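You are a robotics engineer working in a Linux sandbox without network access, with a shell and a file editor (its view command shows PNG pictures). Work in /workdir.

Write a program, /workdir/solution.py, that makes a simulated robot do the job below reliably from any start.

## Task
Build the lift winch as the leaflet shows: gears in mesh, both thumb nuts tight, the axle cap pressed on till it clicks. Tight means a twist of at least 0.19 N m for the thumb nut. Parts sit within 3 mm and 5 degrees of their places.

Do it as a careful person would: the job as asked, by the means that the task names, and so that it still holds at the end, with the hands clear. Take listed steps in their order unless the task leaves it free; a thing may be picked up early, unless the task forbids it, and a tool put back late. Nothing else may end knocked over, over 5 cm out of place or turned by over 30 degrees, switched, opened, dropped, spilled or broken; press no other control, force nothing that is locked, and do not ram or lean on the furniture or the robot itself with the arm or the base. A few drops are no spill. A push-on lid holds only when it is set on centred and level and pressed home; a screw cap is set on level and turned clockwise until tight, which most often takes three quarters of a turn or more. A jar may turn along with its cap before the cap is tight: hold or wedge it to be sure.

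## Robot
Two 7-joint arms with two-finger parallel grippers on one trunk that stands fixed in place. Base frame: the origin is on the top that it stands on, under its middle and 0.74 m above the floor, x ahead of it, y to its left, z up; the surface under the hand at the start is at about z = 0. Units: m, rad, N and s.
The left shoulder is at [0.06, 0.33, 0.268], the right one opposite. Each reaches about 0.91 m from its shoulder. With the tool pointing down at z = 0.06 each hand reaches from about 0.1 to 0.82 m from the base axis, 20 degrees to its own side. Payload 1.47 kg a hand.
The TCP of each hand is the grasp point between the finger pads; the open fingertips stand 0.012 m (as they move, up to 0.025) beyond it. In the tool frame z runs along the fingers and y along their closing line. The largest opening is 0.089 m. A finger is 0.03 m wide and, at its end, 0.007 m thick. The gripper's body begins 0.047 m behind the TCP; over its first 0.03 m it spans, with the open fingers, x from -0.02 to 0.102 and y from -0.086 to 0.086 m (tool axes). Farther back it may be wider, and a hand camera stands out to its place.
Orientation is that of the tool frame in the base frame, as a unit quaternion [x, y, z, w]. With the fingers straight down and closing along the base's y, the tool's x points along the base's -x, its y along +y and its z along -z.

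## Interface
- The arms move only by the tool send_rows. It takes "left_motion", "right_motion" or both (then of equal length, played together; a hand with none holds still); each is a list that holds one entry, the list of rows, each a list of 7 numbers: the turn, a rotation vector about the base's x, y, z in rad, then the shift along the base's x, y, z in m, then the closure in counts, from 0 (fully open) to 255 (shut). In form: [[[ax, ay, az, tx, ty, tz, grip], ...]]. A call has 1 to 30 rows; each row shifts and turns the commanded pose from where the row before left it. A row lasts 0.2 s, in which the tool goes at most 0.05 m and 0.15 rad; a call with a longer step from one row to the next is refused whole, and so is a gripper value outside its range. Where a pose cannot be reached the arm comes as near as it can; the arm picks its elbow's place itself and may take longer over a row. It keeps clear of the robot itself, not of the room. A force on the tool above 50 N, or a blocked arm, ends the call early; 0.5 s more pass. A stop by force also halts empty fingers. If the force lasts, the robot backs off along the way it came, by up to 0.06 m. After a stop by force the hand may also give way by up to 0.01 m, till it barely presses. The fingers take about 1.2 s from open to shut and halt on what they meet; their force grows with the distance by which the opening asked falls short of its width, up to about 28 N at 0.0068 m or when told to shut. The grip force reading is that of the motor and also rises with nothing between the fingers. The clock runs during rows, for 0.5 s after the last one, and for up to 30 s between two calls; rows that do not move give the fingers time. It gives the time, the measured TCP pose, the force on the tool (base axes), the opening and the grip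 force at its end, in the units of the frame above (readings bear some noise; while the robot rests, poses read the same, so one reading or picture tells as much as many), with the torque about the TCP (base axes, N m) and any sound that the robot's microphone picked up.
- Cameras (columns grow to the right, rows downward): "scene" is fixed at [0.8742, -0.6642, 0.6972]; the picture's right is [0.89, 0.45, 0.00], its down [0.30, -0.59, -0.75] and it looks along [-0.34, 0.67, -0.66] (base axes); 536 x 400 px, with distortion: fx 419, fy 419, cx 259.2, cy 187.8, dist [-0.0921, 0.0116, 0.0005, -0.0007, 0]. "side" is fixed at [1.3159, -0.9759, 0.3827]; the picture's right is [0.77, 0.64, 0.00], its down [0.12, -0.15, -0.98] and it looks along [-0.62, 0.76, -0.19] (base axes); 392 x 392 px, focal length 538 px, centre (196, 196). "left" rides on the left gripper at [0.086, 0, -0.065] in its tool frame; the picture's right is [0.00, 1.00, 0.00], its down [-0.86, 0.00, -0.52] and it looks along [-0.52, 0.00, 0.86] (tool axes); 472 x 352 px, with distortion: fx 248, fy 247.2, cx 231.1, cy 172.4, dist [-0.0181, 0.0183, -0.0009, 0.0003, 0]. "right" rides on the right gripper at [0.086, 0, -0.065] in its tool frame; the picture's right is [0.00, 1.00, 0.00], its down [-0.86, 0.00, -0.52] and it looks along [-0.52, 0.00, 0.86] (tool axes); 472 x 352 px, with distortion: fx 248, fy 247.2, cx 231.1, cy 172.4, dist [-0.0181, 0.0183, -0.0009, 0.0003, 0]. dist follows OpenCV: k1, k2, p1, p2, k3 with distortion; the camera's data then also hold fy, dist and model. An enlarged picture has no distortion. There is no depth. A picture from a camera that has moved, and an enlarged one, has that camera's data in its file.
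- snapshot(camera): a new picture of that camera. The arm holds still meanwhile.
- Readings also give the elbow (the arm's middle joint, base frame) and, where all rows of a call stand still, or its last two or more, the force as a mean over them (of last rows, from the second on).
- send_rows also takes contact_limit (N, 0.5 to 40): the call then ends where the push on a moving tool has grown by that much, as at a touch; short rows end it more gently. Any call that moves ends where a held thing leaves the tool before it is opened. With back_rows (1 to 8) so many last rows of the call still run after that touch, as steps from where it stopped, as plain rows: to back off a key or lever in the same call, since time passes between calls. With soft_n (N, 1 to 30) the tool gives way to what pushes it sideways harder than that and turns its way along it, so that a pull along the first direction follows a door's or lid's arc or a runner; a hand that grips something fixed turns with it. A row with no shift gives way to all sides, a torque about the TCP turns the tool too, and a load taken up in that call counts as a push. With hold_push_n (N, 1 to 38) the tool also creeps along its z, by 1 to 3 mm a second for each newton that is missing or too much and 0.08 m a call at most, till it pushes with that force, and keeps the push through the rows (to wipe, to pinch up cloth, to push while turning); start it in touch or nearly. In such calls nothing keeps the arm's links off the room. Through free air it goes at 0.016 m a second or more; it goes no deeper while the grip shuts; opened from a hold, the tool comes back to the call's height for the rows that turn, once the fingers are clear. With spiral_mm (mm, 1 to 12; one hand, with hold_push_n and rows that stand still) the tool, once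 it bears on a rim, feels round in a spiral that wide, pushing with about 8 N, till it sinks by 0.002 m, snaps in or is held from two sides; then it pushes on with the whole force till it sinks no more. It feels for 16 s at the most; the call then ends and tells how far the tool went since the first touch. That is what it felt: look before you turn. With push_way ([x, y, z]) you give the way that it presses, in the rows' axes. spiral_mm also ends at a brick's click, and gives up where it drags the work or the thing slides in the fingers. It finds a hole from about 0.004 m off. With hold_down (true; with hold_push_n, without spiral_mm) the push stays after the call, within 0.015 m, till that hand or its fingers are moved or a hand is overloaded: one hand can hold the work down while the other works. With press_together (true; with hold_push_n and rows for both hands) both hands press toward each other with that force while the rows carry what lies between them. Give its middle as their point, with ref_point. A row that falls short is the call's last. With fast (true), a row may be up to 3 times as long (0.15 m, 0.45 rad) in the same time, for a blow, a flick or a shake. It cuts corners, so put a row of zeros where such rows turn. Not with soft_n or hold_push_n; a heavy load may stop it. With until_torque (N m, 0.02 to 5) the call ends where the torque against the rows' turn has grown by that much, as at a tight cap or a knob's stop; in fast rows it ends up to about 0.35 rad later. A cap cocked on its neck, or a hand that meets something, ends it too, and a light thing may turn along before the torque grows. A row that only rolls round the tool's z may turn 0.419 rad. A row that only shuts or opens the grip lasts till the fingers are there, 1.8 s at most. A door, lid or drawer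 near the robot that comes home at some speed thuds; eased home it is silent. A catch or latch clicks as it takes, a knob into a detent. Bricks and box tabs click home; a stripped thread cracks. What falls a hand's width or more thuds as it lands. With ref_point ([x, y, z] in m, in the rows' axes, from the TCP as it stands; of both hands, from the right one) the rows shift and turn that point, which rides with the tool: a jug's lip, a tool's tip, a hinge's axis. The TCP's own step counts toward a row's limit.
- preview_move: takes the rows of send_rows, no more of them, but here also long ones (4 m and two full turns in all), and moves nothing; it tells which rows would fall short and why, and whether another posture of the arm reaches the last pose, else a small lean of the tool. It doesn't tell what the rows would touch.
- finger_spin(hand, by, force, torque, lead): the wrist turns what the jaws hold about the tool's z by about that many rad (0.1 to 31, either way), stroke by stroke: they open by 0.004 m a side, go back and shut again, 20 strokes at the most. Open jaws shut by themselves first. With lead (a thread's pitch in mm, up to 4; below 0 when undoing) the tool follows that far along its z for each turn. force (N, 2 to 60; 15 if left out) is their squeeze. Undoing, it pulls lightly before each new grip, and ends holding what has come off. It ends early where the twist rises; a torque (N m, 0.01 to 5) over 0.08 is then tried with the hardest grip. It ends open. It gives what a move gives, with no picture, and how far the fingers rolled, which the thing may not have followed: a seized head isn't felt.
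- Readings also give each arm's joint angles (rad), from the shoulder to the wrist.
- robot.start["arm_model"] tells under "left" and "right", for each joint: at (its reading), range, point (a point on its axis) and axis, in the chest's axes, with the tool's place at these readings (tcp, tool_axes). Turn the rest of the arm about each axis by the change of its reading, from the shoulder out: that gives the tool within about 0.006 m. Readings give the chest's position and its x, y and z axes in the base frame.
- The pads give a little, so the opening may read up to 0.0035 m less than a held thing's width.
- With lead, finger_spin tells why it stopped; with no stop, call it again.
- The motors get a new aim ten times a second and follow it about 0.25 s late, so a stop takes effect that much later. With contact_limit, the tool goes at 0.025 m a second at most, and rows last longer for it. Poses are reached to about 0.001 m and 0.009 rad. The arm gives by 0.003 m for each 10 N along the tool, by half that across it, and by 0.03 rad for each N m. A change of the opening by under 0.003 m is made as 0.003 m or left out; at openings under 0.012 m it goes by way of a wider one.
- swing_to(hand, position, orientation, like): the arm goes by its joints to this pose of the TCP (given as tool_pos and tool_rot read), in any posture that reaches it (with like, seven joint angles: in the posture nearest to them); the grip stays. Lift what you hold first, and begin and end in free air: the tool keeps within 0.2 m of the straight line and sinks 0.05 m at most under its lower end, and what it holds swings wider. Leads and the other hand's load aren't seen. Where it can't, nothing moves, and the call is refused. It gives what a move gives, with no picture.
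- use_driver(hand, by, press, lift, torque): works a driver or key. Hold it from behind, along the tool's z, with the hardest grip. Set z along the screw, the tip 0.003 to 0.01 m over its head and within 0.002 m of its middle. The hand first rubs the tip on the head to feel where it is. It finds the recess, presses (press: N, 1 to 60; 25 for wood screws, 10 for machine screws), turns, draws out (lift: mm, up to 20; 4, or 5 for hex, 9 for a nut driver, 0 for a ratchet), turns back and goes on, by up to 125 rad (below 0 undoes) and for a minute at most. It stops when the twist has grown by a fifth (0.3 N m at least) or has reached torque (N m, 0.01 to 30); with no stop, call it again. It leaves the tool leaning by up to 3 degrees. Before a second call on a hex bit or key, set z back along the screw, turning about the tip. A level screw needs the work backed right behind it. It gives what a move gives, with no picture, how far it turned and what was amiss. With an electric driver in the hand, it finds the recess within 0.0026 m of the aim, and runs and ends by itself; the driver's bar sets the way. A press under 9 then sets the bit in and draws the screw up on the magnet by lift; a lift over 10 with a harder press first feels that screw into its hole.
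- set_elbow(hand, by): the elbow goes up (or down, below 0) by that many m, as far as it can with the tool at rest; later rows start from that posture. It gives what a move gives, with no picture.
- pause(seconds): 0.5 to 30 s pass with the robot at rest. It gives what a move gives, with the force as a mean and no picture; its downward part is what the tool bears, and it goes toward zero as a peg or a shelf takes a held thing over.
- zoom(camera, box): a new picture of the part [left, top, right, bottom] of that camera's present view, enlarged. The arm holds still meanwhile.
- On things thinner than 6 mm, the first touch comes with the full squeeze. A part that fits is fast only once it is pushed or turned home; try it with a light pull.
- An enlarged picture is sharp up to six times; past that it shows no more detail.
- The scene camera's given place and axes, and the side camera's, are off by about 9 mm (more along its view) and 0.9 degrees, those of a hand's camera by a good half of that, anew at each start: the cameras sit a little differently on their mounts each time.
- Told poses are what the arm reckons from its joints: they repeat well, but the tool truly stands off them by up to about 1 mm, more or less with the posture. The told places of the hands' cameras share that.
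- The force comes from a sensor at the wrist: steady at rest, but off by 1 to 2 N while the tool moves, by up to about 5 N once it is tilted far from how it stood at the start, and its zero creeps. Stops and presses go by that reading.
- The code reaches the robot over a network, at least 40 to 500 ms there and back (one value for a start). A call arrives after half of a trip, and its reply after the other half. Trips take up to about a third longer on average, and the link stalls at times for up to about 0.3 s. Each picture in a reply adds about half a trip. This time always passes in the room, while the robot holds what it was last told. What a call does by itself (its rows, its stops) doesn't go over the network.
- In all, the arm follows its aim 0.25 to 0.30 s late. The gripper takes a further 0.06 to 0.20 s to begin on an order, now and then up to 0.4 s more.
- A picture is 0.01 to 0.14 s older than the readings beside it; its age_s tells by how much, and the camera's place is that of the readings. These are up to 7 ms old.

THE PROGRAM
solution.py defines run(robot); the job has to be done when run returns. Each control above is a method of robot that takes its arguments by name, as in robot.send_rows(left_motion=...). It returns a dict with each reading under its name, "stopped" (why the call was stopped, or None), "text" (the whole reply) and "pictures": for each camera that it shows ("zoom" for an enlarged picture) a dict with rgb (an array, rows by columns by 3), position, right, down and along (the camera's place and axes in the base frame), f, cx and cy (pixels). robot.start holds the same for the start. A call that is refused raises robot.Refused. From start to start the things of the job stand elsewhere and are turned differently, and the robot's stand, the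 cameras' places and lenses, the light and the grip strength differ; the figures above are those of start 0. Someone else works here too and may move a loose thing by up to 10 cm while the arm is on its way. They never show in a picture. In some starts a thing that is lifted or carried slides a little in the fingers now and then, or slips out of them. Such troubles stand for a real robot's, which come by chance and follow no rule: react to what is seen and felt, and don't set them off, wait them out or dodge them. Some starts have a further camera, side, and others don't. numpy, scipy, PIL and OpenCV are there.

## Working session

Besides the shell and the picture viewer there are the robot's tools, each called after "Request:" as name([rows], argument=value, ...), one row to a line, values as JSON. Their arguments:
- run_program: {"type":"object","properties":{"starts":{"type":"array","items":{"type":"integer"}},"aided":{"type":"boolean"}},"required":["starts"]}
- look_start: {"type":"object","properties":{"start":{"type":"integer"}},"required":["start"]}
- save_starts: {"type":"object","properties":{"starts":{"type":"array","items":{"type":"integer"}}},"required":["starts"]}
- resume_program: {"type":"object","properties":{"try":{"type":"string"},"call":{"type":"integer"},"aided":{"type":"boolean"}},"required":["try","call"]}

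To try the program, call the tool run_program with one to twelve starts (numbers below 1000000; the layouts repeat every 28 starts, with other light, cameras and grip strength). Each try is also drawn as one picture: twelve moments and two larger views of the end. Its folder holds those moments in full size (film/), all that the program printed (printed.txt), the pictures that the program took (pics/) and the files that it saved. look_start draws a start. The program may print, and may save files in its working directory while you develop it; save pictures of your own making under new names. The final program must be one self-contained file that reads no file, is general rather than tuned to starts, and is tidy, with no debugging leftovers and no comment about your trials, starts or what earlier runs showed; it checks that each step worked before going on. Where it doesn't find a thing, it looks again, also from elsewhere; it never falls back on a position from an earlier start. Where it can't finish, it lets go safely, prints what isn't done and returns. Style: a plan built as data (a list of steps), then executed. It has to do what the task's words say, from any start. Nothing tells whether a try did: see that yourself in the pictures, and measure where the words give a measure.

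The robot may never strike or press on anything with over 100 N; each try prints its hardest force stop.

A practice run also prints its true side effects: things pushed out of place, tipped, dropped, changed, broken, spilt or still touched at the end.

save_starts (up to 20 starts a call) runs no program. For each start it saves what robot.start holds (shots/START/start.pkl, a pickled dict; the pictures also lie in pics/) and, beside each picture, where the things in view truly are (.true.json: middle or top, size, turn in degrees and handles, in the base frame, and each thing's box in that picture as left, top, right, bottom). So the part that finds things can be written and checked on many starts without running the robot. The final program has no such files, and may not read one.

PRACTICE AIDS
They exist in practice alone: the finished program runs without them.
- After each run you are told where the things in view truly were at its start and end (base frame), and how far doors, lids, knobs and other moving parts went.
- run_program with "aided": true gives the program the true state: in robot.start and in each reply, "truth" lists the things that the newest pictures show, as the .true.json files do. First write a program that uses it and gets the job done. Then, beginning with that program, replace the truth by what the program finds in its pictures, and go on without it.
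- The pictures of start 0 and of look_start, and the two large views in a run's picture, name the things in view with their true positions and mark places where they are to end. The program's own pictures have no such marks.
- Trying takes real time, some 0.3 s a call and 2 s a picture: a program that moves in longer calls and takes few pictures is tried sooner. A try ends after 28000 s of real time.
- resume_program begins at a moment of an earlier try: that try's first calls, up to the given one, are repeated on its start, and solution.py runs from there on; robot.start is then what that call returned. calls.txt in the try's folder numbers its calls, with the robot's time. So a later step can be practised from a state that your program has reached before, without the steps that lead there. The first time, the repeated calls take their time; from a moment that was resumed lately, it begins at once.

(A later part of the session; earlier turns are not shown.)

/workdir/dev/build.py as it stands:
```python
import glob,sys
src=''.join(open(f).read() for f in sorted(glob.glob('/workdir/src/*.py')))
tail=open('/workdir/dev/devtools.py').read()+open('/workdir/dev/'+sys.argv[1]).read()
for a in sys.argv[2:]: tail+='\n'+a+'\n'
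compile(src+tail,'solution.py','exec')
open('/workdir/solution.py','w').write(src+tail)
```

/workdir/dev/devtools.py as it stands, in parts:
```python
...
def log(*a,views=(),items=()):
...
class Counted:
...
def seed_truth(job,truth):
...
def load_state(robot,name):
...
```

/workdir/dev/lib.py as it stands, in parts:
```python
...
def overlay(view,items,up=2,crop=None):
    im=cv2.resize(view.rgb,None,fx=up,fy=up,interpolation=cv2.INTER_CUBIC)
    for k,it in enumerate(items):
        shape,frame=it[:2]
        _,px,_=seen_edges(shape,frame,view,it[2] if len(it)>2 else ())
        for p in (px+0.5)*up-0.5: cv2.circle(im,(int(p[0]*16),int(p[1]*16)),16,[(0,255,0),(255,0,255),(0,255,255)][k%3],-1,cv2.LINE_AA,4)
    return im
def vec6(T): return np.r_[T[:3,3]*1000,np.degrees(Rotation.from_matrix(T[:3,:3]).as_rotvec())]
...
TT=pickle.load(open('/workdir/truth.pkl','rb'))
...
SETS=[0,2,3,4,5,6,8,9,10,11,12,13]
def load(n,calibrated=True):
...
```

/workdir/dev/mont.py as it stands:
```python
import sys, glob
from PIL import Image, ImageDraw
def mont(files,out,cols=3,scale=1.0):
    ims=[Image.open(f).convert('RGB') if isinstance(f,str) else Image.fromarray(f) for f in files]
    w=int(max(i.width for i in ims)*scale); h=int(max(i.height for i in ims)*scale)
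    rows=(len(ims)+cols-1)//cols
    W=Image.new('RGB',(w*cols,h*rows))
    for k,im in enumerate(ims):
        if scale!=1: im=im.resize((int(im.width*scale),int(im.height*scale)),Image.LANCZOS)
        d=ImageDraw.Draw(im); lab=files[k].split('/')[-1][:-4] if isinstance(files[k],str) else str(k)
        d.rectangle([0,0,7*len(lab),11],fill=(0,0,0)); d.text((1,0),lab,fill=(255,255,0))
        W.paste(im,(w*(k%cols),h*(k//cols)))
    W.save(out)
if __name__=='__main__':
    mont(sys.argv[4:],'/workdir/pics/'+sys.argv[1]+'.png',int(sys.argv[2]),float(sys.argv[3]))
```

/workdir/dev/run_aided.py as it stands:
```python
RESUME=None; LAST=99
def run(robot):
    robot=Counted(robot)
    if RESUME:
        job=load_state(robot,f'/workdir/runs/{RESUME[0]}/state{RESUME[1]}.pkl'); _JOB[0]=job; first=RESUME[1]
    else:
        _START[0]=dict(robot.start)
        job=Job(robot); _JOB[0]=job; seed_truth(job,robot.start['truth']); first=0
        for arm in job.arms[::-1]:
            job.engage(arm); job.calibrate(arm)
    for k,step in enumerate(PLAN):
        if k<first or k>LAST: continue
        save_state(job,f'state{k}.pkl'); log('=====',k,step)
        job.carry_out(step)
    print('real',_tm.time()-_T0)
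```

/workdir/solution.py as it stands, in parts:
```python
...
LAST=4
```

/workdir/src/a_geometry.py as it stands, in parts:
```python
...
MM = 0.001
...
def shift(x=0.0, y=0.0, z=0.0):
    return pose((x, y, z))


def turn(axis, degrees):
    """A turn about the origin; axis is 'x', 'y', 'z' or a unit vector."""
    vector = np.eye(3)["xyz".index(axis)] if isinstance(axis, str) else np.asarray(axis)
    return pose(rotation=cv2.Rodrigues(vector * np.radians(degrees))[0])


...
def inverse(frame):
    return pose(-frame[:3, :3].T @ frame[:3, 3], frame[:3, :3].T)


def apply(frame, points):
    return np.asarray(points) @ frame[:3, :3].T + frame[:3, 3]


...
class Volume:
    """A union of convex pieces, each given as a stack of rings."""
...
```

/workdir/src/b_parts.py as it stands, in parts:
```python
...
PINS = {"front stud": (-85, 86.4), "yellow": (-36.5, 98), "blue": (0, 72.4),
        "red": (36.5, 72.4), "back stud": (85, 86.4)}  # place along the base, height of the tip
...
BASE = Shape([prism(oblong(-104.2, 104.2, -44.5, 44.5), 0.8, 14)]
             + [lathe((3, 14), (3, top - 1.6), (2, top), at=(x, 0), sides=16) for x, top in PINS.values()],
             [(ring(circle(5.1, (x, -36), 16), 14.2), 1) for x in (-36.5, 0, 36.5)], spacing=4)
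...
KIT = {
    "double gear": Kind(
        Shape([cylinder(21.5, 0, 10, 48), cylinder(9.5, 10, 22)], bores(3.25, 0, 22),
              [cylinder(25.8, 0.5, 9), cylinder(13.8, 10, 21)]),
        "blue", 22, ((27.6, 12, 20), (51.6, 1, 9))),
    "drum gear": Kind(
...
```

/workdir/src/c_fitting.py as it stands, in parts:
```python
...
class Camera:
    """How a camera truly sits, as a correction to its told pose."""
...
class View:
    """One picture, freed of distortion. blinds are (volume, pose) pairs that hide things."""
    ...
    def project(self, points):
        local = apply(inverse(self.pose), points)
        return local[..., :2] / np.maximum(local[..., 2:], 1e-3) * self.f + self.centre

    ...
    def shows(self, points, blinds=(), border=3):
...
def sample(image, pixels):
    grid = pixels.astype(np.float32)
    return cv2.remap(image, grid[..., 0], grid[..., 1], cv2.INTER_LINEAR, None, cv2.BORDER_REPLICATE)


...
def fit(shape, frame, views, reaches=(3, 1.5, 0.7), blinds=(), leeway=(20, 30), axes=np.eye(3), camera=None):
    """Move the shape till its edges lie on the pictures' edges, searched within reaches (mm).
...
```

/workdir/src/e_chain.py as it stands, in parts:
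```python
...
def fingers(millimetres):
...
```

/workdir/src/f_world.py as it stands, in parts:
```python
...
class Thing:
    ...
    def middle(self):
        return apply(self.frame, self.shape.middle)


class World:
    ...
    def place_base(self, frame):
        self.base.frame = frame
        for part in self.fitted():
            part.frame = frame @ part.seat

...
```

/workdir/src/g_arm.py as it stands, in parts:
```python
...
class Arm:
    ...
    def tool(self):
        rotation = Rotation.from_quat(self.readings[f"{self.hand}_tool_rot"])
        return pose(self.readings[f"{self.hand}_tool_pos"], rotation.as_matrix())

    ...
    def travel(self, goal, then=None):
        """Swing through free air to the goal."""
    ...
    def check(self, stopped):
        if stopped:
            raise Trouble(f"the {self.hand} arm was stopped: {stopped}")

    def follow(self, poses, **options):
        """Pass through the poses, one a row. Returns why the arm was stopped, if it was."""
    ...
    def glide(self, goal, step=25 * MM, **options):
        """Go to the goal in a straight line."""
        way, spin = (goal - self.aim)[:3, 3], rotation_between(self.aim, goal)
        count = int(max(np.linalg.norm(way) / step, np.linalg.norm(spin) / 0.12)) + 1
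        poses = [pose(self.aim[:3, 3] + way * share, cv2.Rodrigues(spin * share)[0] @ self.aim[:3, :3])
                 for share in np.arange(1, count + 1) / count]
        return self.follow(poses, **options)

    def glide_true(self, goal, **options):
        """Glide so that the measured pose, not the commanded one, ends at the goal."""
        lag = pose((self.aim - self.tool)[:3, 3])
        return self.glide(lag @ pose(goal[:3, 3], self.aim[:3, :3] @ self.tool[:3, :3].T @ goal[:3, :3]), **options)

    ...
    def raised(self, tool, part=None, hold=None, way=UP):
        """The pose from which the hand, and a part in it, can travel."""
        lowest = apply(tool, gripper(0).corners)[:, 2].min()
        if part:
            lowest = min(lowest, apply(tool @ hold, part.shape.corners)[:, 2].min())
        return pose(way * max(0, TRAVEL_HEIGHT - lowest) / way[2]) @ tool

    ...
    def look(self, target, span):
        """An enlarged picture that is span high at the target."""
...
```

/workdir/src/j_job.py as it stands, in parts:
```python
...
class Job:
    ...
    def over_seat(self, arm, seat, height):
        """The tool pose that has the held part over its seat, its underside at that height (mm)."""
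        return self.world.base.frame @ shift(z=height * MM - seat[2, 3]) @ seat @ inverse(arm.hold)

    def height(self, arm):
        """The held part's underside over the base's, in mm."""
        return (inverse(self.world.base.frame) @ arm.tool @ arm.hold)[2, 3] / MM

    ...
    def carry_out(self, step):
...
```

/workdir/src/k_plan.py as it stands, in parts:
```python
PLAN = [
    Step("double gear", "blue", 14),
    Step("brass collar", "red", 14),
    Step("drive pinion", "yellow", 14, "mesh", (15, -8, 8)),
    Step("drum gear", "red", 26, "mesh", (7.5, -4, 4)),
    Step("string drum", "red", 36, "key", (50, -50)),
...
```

View /workdir/pics/m.png

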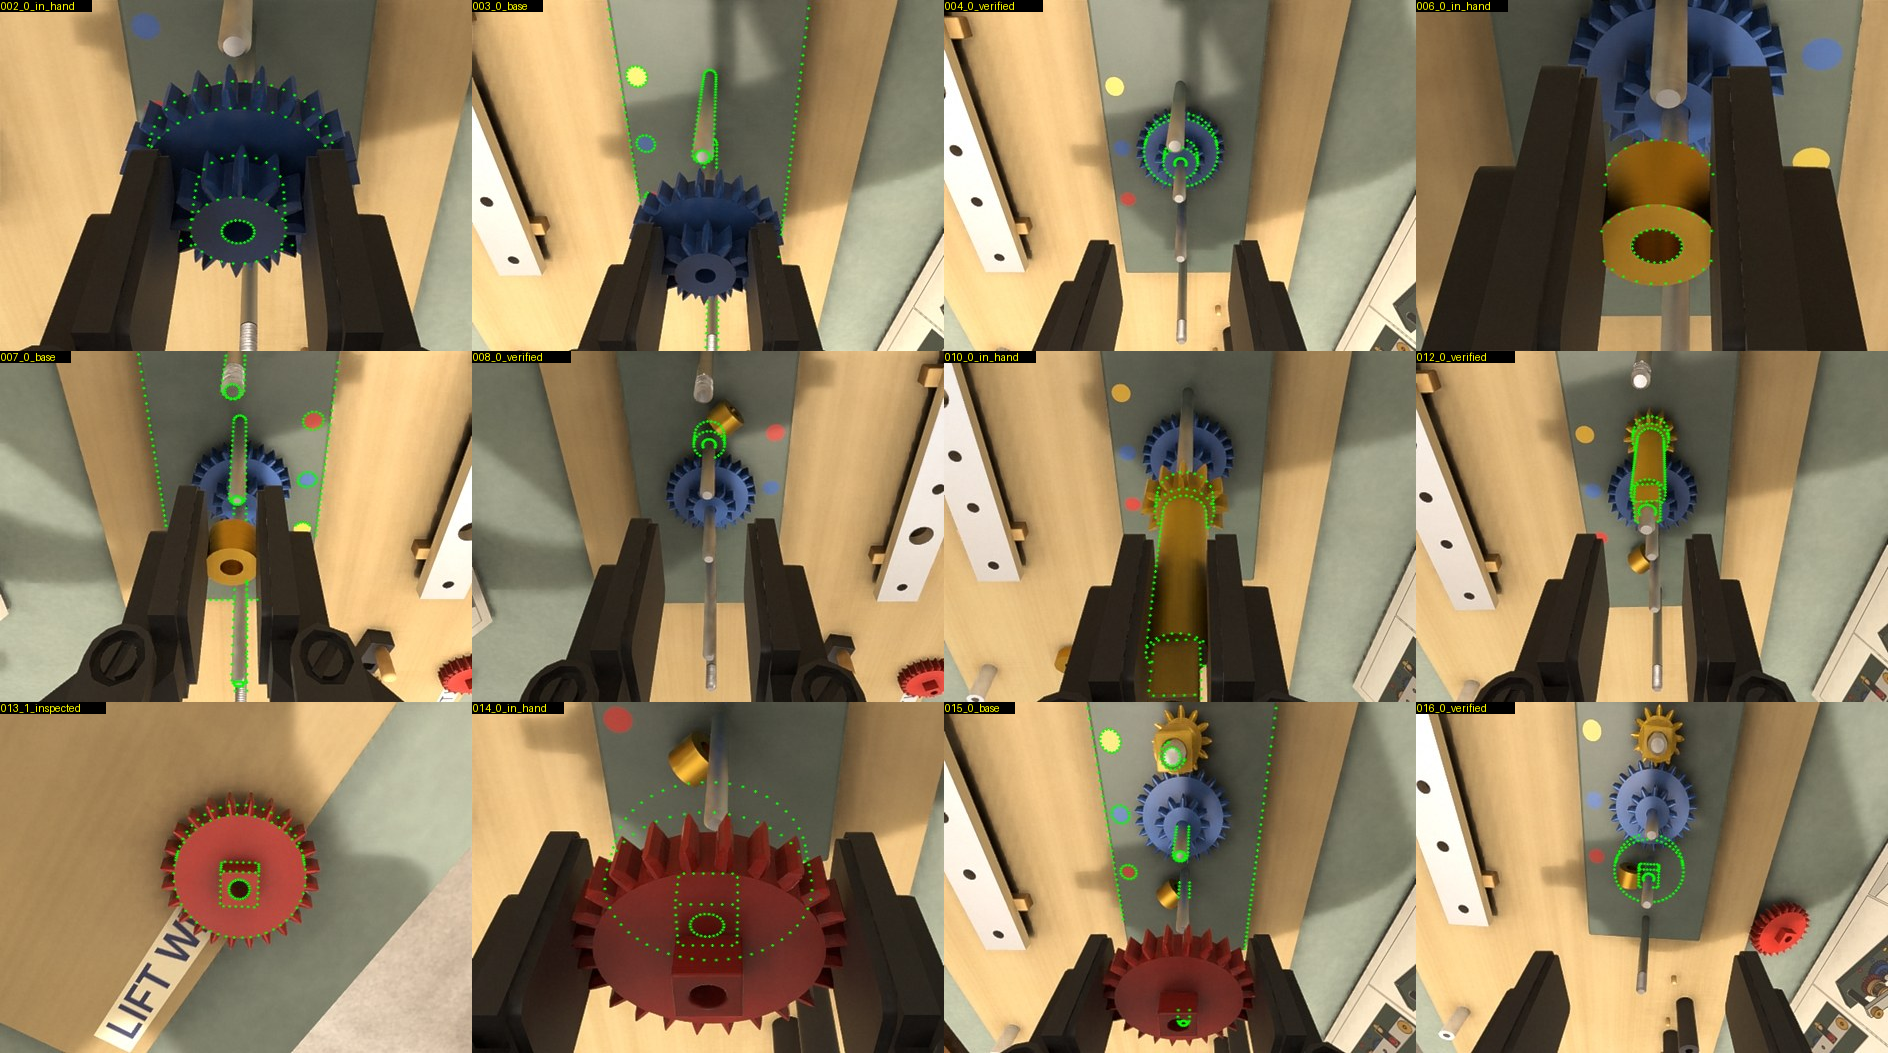

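```bash
cd /workdir/runs/011_start1; ls pics | tail -32 | tr '\n' ' '; cat pics/$(ls pics | grep json | tail -1); cat >> ../../dev/lib.py <<'E'
def pic(run,k,cam=None):
    import json,glob
    f=glob.glob(f'/workdir/runs/{run}/pics/{k:03d}_*.png')[0]
    d=json.load(open(f[:-4]+'.json')); d['rgb']=cv2.imread(f)[...,::-1].copy()
    return d
E
python ../../dev/mont.py m 2 1 film/09*.png film/06*.png
```

```text
080_zoom.json 080_zoom.png 083_zoom.json 083_zoom.png 085_zoom.json 085_zoom.png 097_zoom.json 097_zoom.png 098_zoom.json 098_zoom.png 106_zoom.json 106_zoom.png 108_zoom.json 108_zoom.png 111_zoom.json 111_zoom.png 122_zoom.json 122_zoom.png 123_zoom.json 123_zoom.png 141_zoom.json 141_zoom.png 143_zoom.json 143_zoom.png 146_zoom.json 146_zoom.png 157_zoom.json 157_zoom.png 158_zoom.json 158_zoom.png 165_zoom.json 165_zoom.png {"position": [0.4654, 0.0512, 0.2186], "right": [1.0, -0.0068, 0.0021], "down": [-0.0069, -0.8556, 0.5175], "along": [-0.0017, -0.5175, -0.8556], "f": 361.3, "cx": 247.1, "cy": 136.7, "age_s": 0.017}
```

View /workdir/pics/m.png

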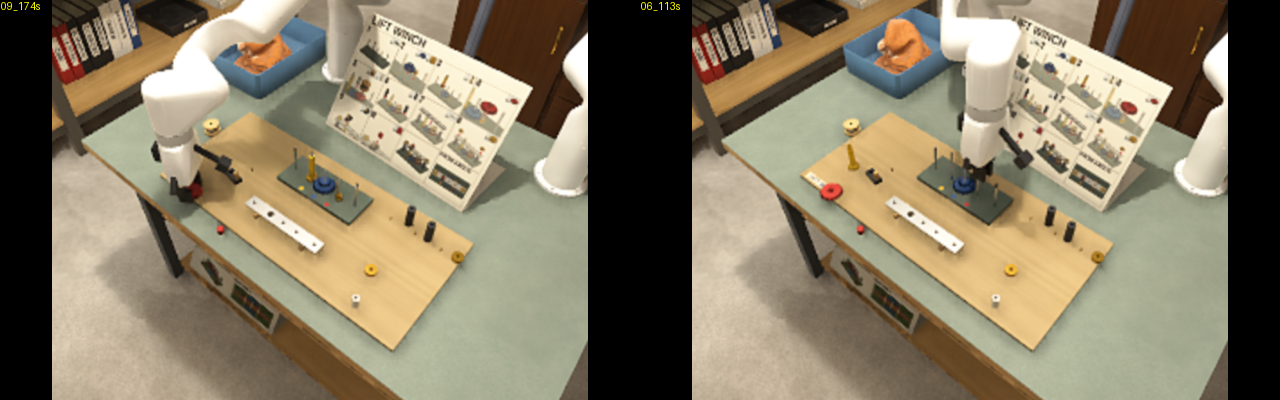

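```bash
cd /workdir/dev; ls ../runs/011_start1/pics | grep png | tr '\n' ' '; python - <<'E'
from lib import *
S=pickle.load(open('../runs/011_start1/state4.pkl','rb'))
c,m,_,_=S['arms'][0]; cam=Camera(); cam.correction=c
ims=[]
for k,name,w,h0 in ((122,'drum gear',51.6,shift(z=.0273)@turn('y',180)),(66,'brass collar',15,shift(-.0075,0,.0303)@turn('y',180))):
    try: p=pic('011_start1',k)
    except Exception as e: print(e); continue
    v=View(p,cam); T=v.told@inverse(m); v.blinds=[(Volume(fingers(w)),T)]
    sh=KIT[name].shape; res=[]
    for dx in range(-12,13,4):
        for dz in range(-16,5,4):
            f,s=fit(sh,T@shift(dx*MM,0,dz*MM)@h0,[v],(3,1.5,.7),leeway=((8,2,8),(1,20,10)),axes=T[:3,:3]); res.append((s,vec6(inverse(T)@f@inverse(h0)),f))
    res.sort(key=lambda r:-r[0])
    for r in res[:3]: print(r[:2])
    ims.append(overlay(v,[(sh,res[0][2])],up=2))
mont(ims,'/workdir/pics/m.png',2,1)
E
```

```text
000_left.png 000_right.png 000_scene.png 000_side.png 004_zoom.png 006_zoom.png 008_zoom.png 011_zoom.png 013_zoom.png 017_zoom.png 019_zoom.png 021_zoom.png 024_zoom.png 026_zoom.png 029_zoom.png 032_zoom.png 044_zoom.png 045_zoom.png 053_zoom.png 056_zoom.png 059_zoom.png 071_zoom.png 072_zoom.png 080_zoom.png 083_zoom.png 085_zoom.png 097_zoom.png 098_zoom.png 106_zoom.png 108_zoom.png 111_zoom.png 122_zoom.png 123_zoom.png 141_zoom.png 143_zoom.png 146_zoom.png 157_zoom.png 158_zoom.png 165_zoom.png (0.6991326553383942, array([ -0.176 ,   0.7024, -13.5195,  -0.0402,  -0.3842,   0.3768]))
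(0.6983283862860243, array([ -0.1455,   0.7046, -13.5504,  -0.0417,  -0.3551,   0.3778]))
(0.697740250522925, array([ -0.122 ,   0.7069, -13.5743,  -0.0363,  -0.3299,   0.3999]))
list index out of range
```

```bash
cd /workdir
cat > dev/x_entry.py <<'E'
def run(robot):
    robot=Counted(robot)
    job=load_state(robot,'/workdir/runs/011_start1/state1.pkl'); _JOB[0]=job
    def thread(arm,step,seat):
        tip = PINS[step.pin][1]
        hover = job.over_seat(arm, seat, tip + 14)
        arm.travel(arm.raised(hover, arm.part, arm.hold), job.over_seat(arm, seat, step.seat))
        arm.check(arm.glide(hover))
        def sight():
            part,base=arm.part,job.world.base
            frame = arm.tool @ arm.hold
            view = arm.look(apply(frame, part.shape.middle / 2), 0.03 + 2 * part.shape.radius)
            loose, sc = fit(part.shape, frame, [view], (3, 1.5, 0.7, 0.4),leeway=((5, 1, 5), (0.05, 10, 5)), axes=arm.tool[:3, :3])
            d=inverse(arm.tool) @ loose @ inverse(arm.hold)
            arm.hold=inverse(arm.tool)@loose
            view = arm.look(base.middle, 0.16)
            blinds = job.world.blinds([base]) + [(part.shape.bulk, loose)]
            f, s2 = fit(BASE, base.frame, [view], (4, 2, 1, 0.6), blinds, ((10, 10, 5), (0.01, 0.01, 5)))
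            log('  sight',sc,arm.hold,s2,f); job.world.place_base(f)
        sight()
        def rel(): return inverse(job.over_seat(arm,seat,tip))@arm.tool
        for mode,offs in (('limit10',(0,1,-1,2,-2)),('soft',(1,-1,2,-2)),('push',(1,-1,2,-2)),('spiral',(0,2,-2,3.5,-3.5))):
            for dx in offs:
                o=shift(dx*MM)
                arm.glide_true(job.over_seat(arm,seat,tip+6)@o)
                arm.glide_true(job.over_seat(arm,seat,tip+1.5)@o,contact_limit=3)
                r0=rel(); t0=job.readings['time']
                if mode=='limit10': st=arm.glide(job.over_seat(arm,seat,tip-7)@o,contact_limit=10)
                if mode=='soft': st=arm.glide(job.over_seat(arm,seat,tip-7)@o,step=2*MM,contact_limit=10,soft_n=1.5)
                if mode=='push': st=arm.follow([arm.aim]*4,hold_push_n=5)
                if mode=='spiral':
                    st=arm.glide(job.over_seat(arm,seat,tip-4)@o,contact_limit=3)
                    log('   touch',bool(st),rel())
                    st=arm.follow([arm.aim]*2,hold_push_n=5,spiral_mm=4)
                log(mode,dx,r0,'->',rel(),arm.force,job.readings['time']-t0,str(st)[:200])
                if mode=='spiral': print(job.readings['text'][:330])
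                arm.glide(shift(z=(tip+14-job.height(arm))*MM)@arm.aim)
                sight()
        raise SystemExit
    job.thread=thread
    try: job.carry_out(PLAN[1])
    except SystemExit: pass
E
python dev/build.py x_entry.py
```

```text
(no output)
```

Request:
resume_program(try="011_start1", call=44, aided=true)

```text
start 1: the program ran to its end; ended at 263 s after 128 calls; force stops 0; side effects: none; picture: runs/012_start1/film.png
truly, at the start (base frame, m): winch base middle [0.465, -0.07, 0.061], turned 90.0 degrees; double gear middle [0.448, -0.271, 0.023], turned -36.0 degrees; drive pinion middle [0.577, -0.316, 0.049], turned -135.0 degrees; brass collar middle [0.667, -0.016, 0.018], turned -101.0 degrees; drum gear middle [0.664, -0.294, 0.021], turned 33.0 degrees; string drum middle [0.486, -0.426, 0.014], turned 160.0 degrees; white spacer middle [0.647, 0.155, 0.026], turned -39.0 degrees; black pillar middle [0.42, 0.126, 0.038], turned 33.0 degrees; black pillar middle [0.429, 0.179, 0.038], turned -166.0 degrees; top plate middle [0.6, -0.07, 0.025], turned 90.0 degrees; winch crank middle [0.57, -0.255, 0.029], turned 77.0 degrees; thumb nut middle [0.57, 0.135, 0.018], turned -6.0 degrees; thumb nut middle [0.433, 0.251, 0.018], turned -19.0 degrees; axle cap middle [0.689, -0.171, 0.007], turned -126.0 degrees; winch leaflet middle [0.199, -0.004, 0.133], turned 85.0 degrees; winch project board middle [0.525, -0.07, 0.011], turned 90.0 degrees
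truly, at the end (base frame, m): winch base middle [0.465, -0.07, 0.061], turned 90.0 degrees; double gear middle [0.465, -0.07, 0.037], turned 87.0 degrees; drive pinion middle [0.577, -0.316, 0.049], turned -135.0 degrees; brass collar middle [0.455, -0.012, 0.032], turned -129.0 degrees; drum gear middle [0.664, -0.294, 0.021], turned 33.0 degrees; string drum middle [0.486, -0.426, 0.014], turned 160.0 degrees; white spacer middle [0.647, 0.155, 0.026], turned -39.0 degrees; black pillar middle [0.42, 0.126, 0.038], turned 33.0 degrees; black pillar middle [0.429, 0.179, 0.038], turned -166.0 degrees; top plate middle [0.6, -0.07, 0.025], turned 90.0 degrees; winch crank middle [0.57, -0.254, 0.029], turned 77.0 degrees; thumb nut middle [0.57, 0.135, 0.018], turned -6.0 degrees; thumb nut middle [0.433, 0.251, 0.018], turned -19.0 degrees; axle cap middle [0.689, -0.171, 0.007], turned -126.0 degrees; winch project board middle [0.525, -0.07, 0.011], turned 90.0 degrees; winch leaflet middle [0.199, -0.004, 0.133], turned 85.0 degrees
time: 184.2
left_tool_pos: [0.4194, 0.4704, 0.2998]
left_tool_rot: [0.866, -0.499, 0.001, 0.002]
left_ft_force: [-0.2, 0.0, 0.1]
left_mean force: [-0.18, 0.08, 0.09]
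left_ft_torque: [-0.01, -0.02, -0.02]
left_gripper_width: 0.0888
left_gripper_force: 0.0
left_joint angles: [0.733, -0.555, -0.878, 2.133, -0.419, 1.401, -1.035]
le
time: 198.2
left_tool_pos: [0.4194, 0.4704, 0.2999]
left_tool_rot: [0.866, -0.499, 0.001, 0.002]
left_ft_force: [-0.3, 0.1, 0.1]
left_mean force: [-0.2, 0.09, 0.15]
left_ft_torque: [-0.01, -0.03, -0.02]
left_gripper_width: 0.0888
left_gripper_force: 0.0
left_joint angles: [0.733, -0.555, -0.878, 2.133, -0.419, 1.401, -1.035]
lef
time: 226.9
left_tool_pos: [0.4194, 0.4704, 0.2999]
left_tool_rot: [0.866, -0.499, 0.001, 0.002]
left_ft_force: [-0.1, 0.2, 0.2]
left_mean force: [-0.16, 0.13, 0.19]
left_ft_torque: [-0.03, -0.01, -0.02]
left_gripper_width: 0.0888
left_gripper_force: 0.0
left_joint angles: [0.733, -0.555, -0.878, 2.133, -0.419, 1.401, -1.035]
le
time: 241.4
left_tool_pos: [0.4194, 0.4704, 0.2998]
left_tool_rot: [0.866, -0.499, 0.001, 0.002]
left_ft_force: [-0.2, 0.1, 0.2]
left_mean force: [-0.17, 0.16, 0.2]
left_ft_torque: [-0.02, -0.02, -0.02]
left_gripper_width: 0.0888
left_gripper_force: 0.1
left_joint angles: [0.731, -0.553, -0.878, 2.133, -0.419, 1.401, -1.035]
lef
time: 262.3
left_tool_pos: [0.4194, 0.4705, 0.2999]
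left_tool_rot: [0.866, -0.499, 0.001, 0.002]
left_ft_force: [-0.1, 0.2, 0.3]
left_mean force: [-0.14, 0.17, 0.16]
left_ft_torque: [-0.03, 0.0, -0.02]
left_gripper_width: 0.0888
left_gripper_force: 0.0
left_joint angles: [0.731, -0.553, -0.878, 2.133, -0.419, 1.401, -1.035]
left
```

```bash
cd /workdir; d=$(ls -d runs/* | tail -1); echo $d; cut -c1-260 $d/log.txt
```

```text
runs/012_start1
96s c48 inspected brass collar 0.808 [-0.4 -0.5 -0.1 0.0 0.0 -2.3] #1
96s c48 plan brass collar on the red right 3.223 [-7.5 0.0 30.3 0.0 180.0 0.0] [660.0 -11.9 42.2 44.0 174.6 0.0] [464.7 -25.6 55.9 127.8 126.7 -0.0]
110s c54 gripped brass collar 0.0149 0.016 [-0.2 -0.1 -0.4 -0.1 0.0 -0.0] [-0.2 -0.3 -0.5]
114s c59   sight 0.8486 [-8.8 -0.0 30.0 -109.0 141.8 -1.3] 0.7247 [465.1 -70.1 11.7 -0.0 0.0 89.5]
117s c62 limit10 0 [-0.1 -0.1 -1.1 0.1 0.0 0.2] -> [-0.6 0.2 6.9 0.0 0.1 0.2] [ 0.1 -1.  -0.1] 0.9 None
118s c65   sight 0.8306 [-8.3 0.2 29.5 -109.3 141.5 -1.4] 0.6812 [465.0 -70.0 11.7 -0.0 0.0 89.5]
121s c68 limit10 1 [1.5 -0.6 -1.1 0.0 -0.0 0.0] -> [1.5 -0.2 1.2 0.0 -0.0 0.0] [ 0.  -0.4  0.2] 1.3 stopped in row 1 (right hand): the force on the tool changed by as much as was asked; the commanded pose now lies on the row's line, as far along as the tool go
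122s c71   sight 0.8225 [-8.6 0.1 29.5 -109.1 140.5 -2.5] 0.6949 [465.1 -70.0 11.9 -0.0 0.0 89.5]
124s c74 limit10 -1 [-0.1 -0.3 -1.8 0.2 -0.2 -0.2] -> [-1.6 -0.3 7.2 -0.0 0.0 -0.3] [ 0.5  1.  -0.4] 0.9 None
125s c77   sight 0.8225 [-8.5 0.4 29.1 -109.5 140.2 -2.5] 0.6814 [465.2 -69.9 11.7 -0.0 0.0 89.5]
128s c80 limit10 2 [1.9 0.4 -0.5 -0.0 0.1 0.1] -> [1.9 0.7 1.2 -0.1 0.2 -0.4] [-0.1 -0.4  0.2] 1.2 stopped in row 1 (right hand): the force on the tool changed by as much as was asked; the commanded pose now lies on the row's line, as far along as the tool got
129s c83   sight 0.8298 [-8.3 0.5 28.7 -109.3 139.0 -3.7] 0.6946 [465.1 -69.9 11.9 -0.0 0.0 89.5]
131s c86 limit10 -2 [-1.5 0.3 -2.0 0.1 -0.2 -0.0] -> [-1.2 -0.1 6.0 -0.0 -0.0 -0.1] [ 1.4  2.7 -0.2] 0.9 None
132s c89   sight 0.8689 [-8.4 0.1 29.0 -109.8 139.2 -3.1] 0.6814 [465.0 -70.1 11.7 -0.0 0.0 89.5]
135s c92 soft 1 [0.4 -0.2 -0.5 0.1 -0.3 -0.2] -> [-0.0 -0.3 6.5 -0.0 -0.5 0.4] [ 1.6 -1.9 -0.1] 1.4 None
136s c95   sight 0.834 [-8.6 0.1 29.1 -109.9 138.9 -3.3] 0.6924 [465.1 -70.0 11.6 -0.0 0.0 89.5]
139s c98 soft -1 [-0.9 -0.6 -0.8 -0.0 0.1 -0.5] -> [-0.6 -0.5 7.7 0.1 0.2 -0.5] [ 0.4 -0.1 -0.4] 1.5 None
140s c101   sight 0.8587 [-8.4 -0.2 28.9 -109.9 138.9 -3.3] 0.6899 [464.8 -70.0 11.9 -0.0 0.0 89.5]
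144s c104 soft 2 [1.9 0.2 -1.3 0.0 0.2 0.2] -> [2.6 1.0 1.2 0.0 0.0 0.1] [-0.1 -0.5  0.1] 1.8 stopped in row 5 (right hand): the force on the tool changed by as much as was asked; the commanded pose now lies on the row's line, as far along as the tool got
144s c107   sight 0.8565 [-8.5 0.4 28.7 -109.0 138.3 -4.6] 0.7148 [464.8 -69.9 11.8 -0.0 0.0 89.5]
148s c110 soft -2 [-1.8 0.9 -2.1 0.1 0.2 0.3] -> [-1.5 0.4 6.8 -0.2 0.1 0.3] [ 1.3  3.3 -0.8] 1.5 None
149s c113   sight 0.8739 [-8.5 0.1 29.1 -109.5 138.6 -3.9] 0.714 [464.9 -70.0 11.8 -0.0 0.0 89.6]
152s c116 push 1 [0.9 0.4 -1.4 -0.0 -0.0 0.1] -> [1.5 0.6 1.4 -0.2 -0.1 0.2] [-0.6 -0.3  4.8] 1.4 None
152s c119   sight 0.8525 [-8.8 -0.1 28.4 -109.6 138.3 -4.1] 0.6834 [464.9 -70.1 11.8 -0.0 0.0 89.6]
156s c122 push -1 [-1.1 -0.2 -1.2 0.1 -0.3 -0.2] -> [-1.3 -0.2 8.1 0.1 -0.3 -0.2] [-0.2 -0.2 -0.6] 1.3 None
156s c125   sight 0.8689 [-8.2 0.3 28.8 -109.6 138.3 -4.1] 0.6987 [464.7 -69.8 11.8 -0.0 0.0 89.6]
159s c128 push 2 [1.8 0.0 -1.1 0.3 0.3 -0.1] -> [2.1 0.8 1.0 0.2 0.2 -0.1] [-1.2 -1.3  5.2] 1.4 None
160s c131   sight 0.8363 [-8.5 0.4 29.2 -109.5 138.2 -4.2] 0.6965 [464.9 -69.9 11.6 -0.0 0.0 89.6]
163s c134 push -2 [-2.1 -0.0 -0.7 -0.4 0.1 -0.2] -> [-1.5 -0.3 7.8 -0.4 0.1 -0.2] [ 0.1  0.6 -0.4] 1.3 None
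164s c137   sight 0.8287 [-8.6 0.4 28.7 -109.6 138.2 -4.2] 0.6745 [465.0 -70.1 11.9 -0.0 0.0 89.6]
167s c140    touch False [-1.1 0.2 4.2 0.1 -0.2 0.1]
184s c141 spiral 0 [0.1 0.9 -1.2 0.3 0.1 -0.1] -> [-4.8 -0.2 59.0 -0.0 -0.7 0.4] [0.4 0.3 0.5] 18.5 stopped in row 2 (right hand): it sank and bears again, or is held from two sides; the commanded pose is now the measured one
185s c144   sight 0.8239 [-8.3 0.3 28.5 -109.4 137.6 -4.8] 0.6942 [464.7 -70.1 11.5 -0.0 0.0 89.7]
188s c147    touch True [1.8 -0.0 0.8 0.0 0.2 0.1]
198s c148 spiral 2 [1.9 -0.2 -1.6 0.0 0.2 0.1] -> [-4.8 -0.3 58.5 -0.1 -0.8 -0.3] [0.7 0.3 2.5] 11.2 None
199s c151   sight 0.8659 [-8.1 0.3 28.7 -109.4 137.4 -5.0] 0.6762 [464.4 -69.8 11.6 -0.0 0.0 90.0]
202s c154    touch True [-1.1 -0.6 4.4 0.0 0.0 0.2]
227s c155 spiral -2 [-1.4 -0.7 -1.5 -0.2 0.1 -0.3] -> [-5.9 0.6 59.3 0.6 -0.2 1.2] [-7.9  5.5  5.2] 25.8 None
228s c158   sight 0.1484 [-7.5 0.0 28.5 -110.0 138.0 -4.1] 0.6891 [464.6 -69.8 11.8 -0.0 0.0 89.7]
231s c161    touch True [3.3 1.2 0.1 0.1 0.1 0.4]
241s c162 spiral 3.5 [3.7 0.1 -2.0 0.1 0.1 0.4] -> [7.5 -1.5 58.7 -0.3 0.3 0.3] [-0.2 -0.3  0.4] 11.5 stopped in row 2 (right hand): it sank and bears again, or is held from two sides; the commanded pose is now the measured one
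243s c165   sight 0.6218 [-8.1 -0.1 27.9 -109.9 137.8 -4.2] 0.6958 [464.4 -69.8 12.0 -0.0 0.0 89.7]
245s c168    touch False [-4.6 0.0 3.3 0.1 -0.2 -0.1]
262s c169 spiral -3.5 [-3.4 0.6 -1.5 -0.1 -0.0 0.3] -> [-1.7 -0.3 3.7 0.1 0.1 0.5] [-0.6 -0.1  3.6] 17.9 None
263s c172   sight 0 [-8.1 -0.1 27.9 -109.9 137.8 -4.2] 0.7157 [464.3 -69.9 11.9 -0.0 0.0 89.7]
```

```bash
cd /workdir
cd dev; cat > t_col.py <<'E'
from lib import *
exec(open('devtools.py').read())
out={}
def inner(shape,frame,v,blinds=()):
    m=np.zeros(v.size[::-1],np.uint8)
    for r in shape.pieces:
        cv2.fillConvexPoly(m,cv2.convexHull(v.project(apply(frame,r.reshape(-1,3))).astype(np.int32)),1)
    return cv2.erode(m,np.ones((3,3)))>0
for n in SETS:
    cams,pan,cal=load(n)
    class J: world=World()
    seed_truth(J,TT[n]); w=J.world
    tilt={id(p):t['tilt'] for p in w.parts for t in TT[n] if t['name']==p.name and np.linalg.norm(np.array(t['centre'])-apply(p.frame,p.shape.bulk.middle))<1e-3}
    for vi,v in enumerate(pan):
        img=v.rgb.astype(float)
        g=np.stack(np.meshgrid(np.arange(.39,.66,.01),np.arange(-.38,.25,.01)),-1).reshape(-1,2); g=np.c_[g,np.full(len(g),.012)]
        g=g[v.shows(g,w.blinds([w.board]))]; board=sample(v.rgb,v.project(g)[None])[0]
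        g=np.stack(np.meshgrid(np.arange(.34,.71,.01),np.r_[np.arange(-.6,-.42,.01),np.arange(.28,.5,.01)]),-1).reshape(-1,2); g=np.c_[g,np.full(len(g),0)]
        g=g[v.shows(g,w.blinds())]; table=sample(v.rgb,v.project(g)[None])[0]
        out[n,vi,'board']=board; out[n,vi,'table']=table
        for p in w.parts+[w.base]:
            if tilt.get(id(p),0)>5 or not v.shows(p.middle[None],border=30)[0]: continue
            px=v.rgb[inner(p.shape,p.frame,v)]
            out[n,vi,p.name]=px[np.random.permutation(len(px))[:150]]
pickle.dump(out,open('col.pkl','wb'))
E
python t_col.py; python - <<'E'
import pickle,numpy as np,cv2
from mont import mont
out=pickle.load(open('col.pkl','rb'))
names=sorted({k[2] for k in out})
def lc(p):
    l=np.log(p.astype(float)+8); return np.c_[l[:,0]-l[:,1],l[:,2]-l[:,1],l[:,1]]
for n in (0,2,3,4,5,6,8,9,10,11,12,13):
    print(n,[np.round(np.median(lc(out[n,v,'board']),0),2).tolist() for v in (0,3)],[np.round(np.median(lc(out[n,v,'table']),0),2).tolist() for v in (1,4)])
ims=[]
for nm in names:
    im=np.full((300,300,3),255,np.uint8)
    for t in np.arange(-1.5,2,.5):
        cv2.line(im,(int(100+t*100),0),(int(100+t*100),299),(200,200,200) if t else (0,0,0)); cv2.line(im,(0,int(200+t*100)),(299,int(200+t*100)),(200,200,200) if t else (0,0,0))
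    for (n,v,k),p in out.items():
        if k!=nm or not len(p): continue
        ref=np.median(lc(np.vstack([out[n,u,'board'] for u in range(v//3*3,v//3*3+3)])),0)-np.array([.17,-.4,0])
        c=lc(p)-ref
        x=np.clip(100+c[:,0]*100,0,299).astype(int); y=np.clip(200+c[:,1]*100,0,299).astype(int)
        im[y,x]=p
    cv2.putText(im,nm,(110,15),0,.5,(0,0,0)); ims.append(im)
mont(ims,'/workdir/pics/m.png',5,1.25)
E
```

```text
0 [[0.15, -0.36, 5.2], [0.14, -0.36, 5.19]] [[-0.06, -0.14, 4.75], [-0.07, -0.13, 5.27]]
2 [[0.17, -0.35, 5.11], [0.15, -0.33, 5.15]] [[-0.05, -0.13, 4.53], [-0.06, -0.1, 5.2]]
3 [[0.12, -0.32, 5.23], [0.15, -0.35, 5.15]] [[-0.1, -0.1, 4.6], [-0.06, -0.12, 5.19]]
4 [[0.19, -0.39, 5.2], [0.22, -0.4, 5.25]] [[-0.02, -0.16, 4.76], [0.01, -0.16, 5.27]]
5 [[0.14, -0.36, 5.13], [0.16, -0.35, 5.08]] [[-0.08, -0.13, 4.56], [-0.05, -0.11, 5.09]]
6 [[0.14, -0.32, 5.21], [0.11, -0.27, 5.28]] [[-0.07, -0.1, 4.93], [-0.1, -0.05, 5.23]]
8 [[0.17, -0.33, 5.22], [0.17, -0.3, 5.19]] [[-0.05, -0.11, 4.77], [-0.04, -0.08, 5.18]]
9 [[0.12, -0.31, 5.18], [0.12, -0.31, 5.31]] [[-0.1, -0.09, 4.7], [-0.09, -0.09, 5.28]]
10 [[0.14, -0.29, 5.32], [0.15, -0.29, 5.19]] [[-0.07, -0.08, 4.62], [-0.06, -0.07, 5.15]]
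11 [[0.15, -0.31, 5.19], [0.14, -0.3, 5.19]] [[-0.07, -0.1, 4.74], [-0.07, -0.09, 5.13]]
12 [[0.15, -0.25, 5.17], [0.13, -0.26, 5.26]] [[-0.07, -0.04, 4.6], [-0.08, -0.05, 5.18]]
13 [[0.12, -0.3, 5.22], [0.12, -0.31, 5.24]] [[-0.09, -0.08, 4.68], [-0.09, -0.09, 5.2]]
```

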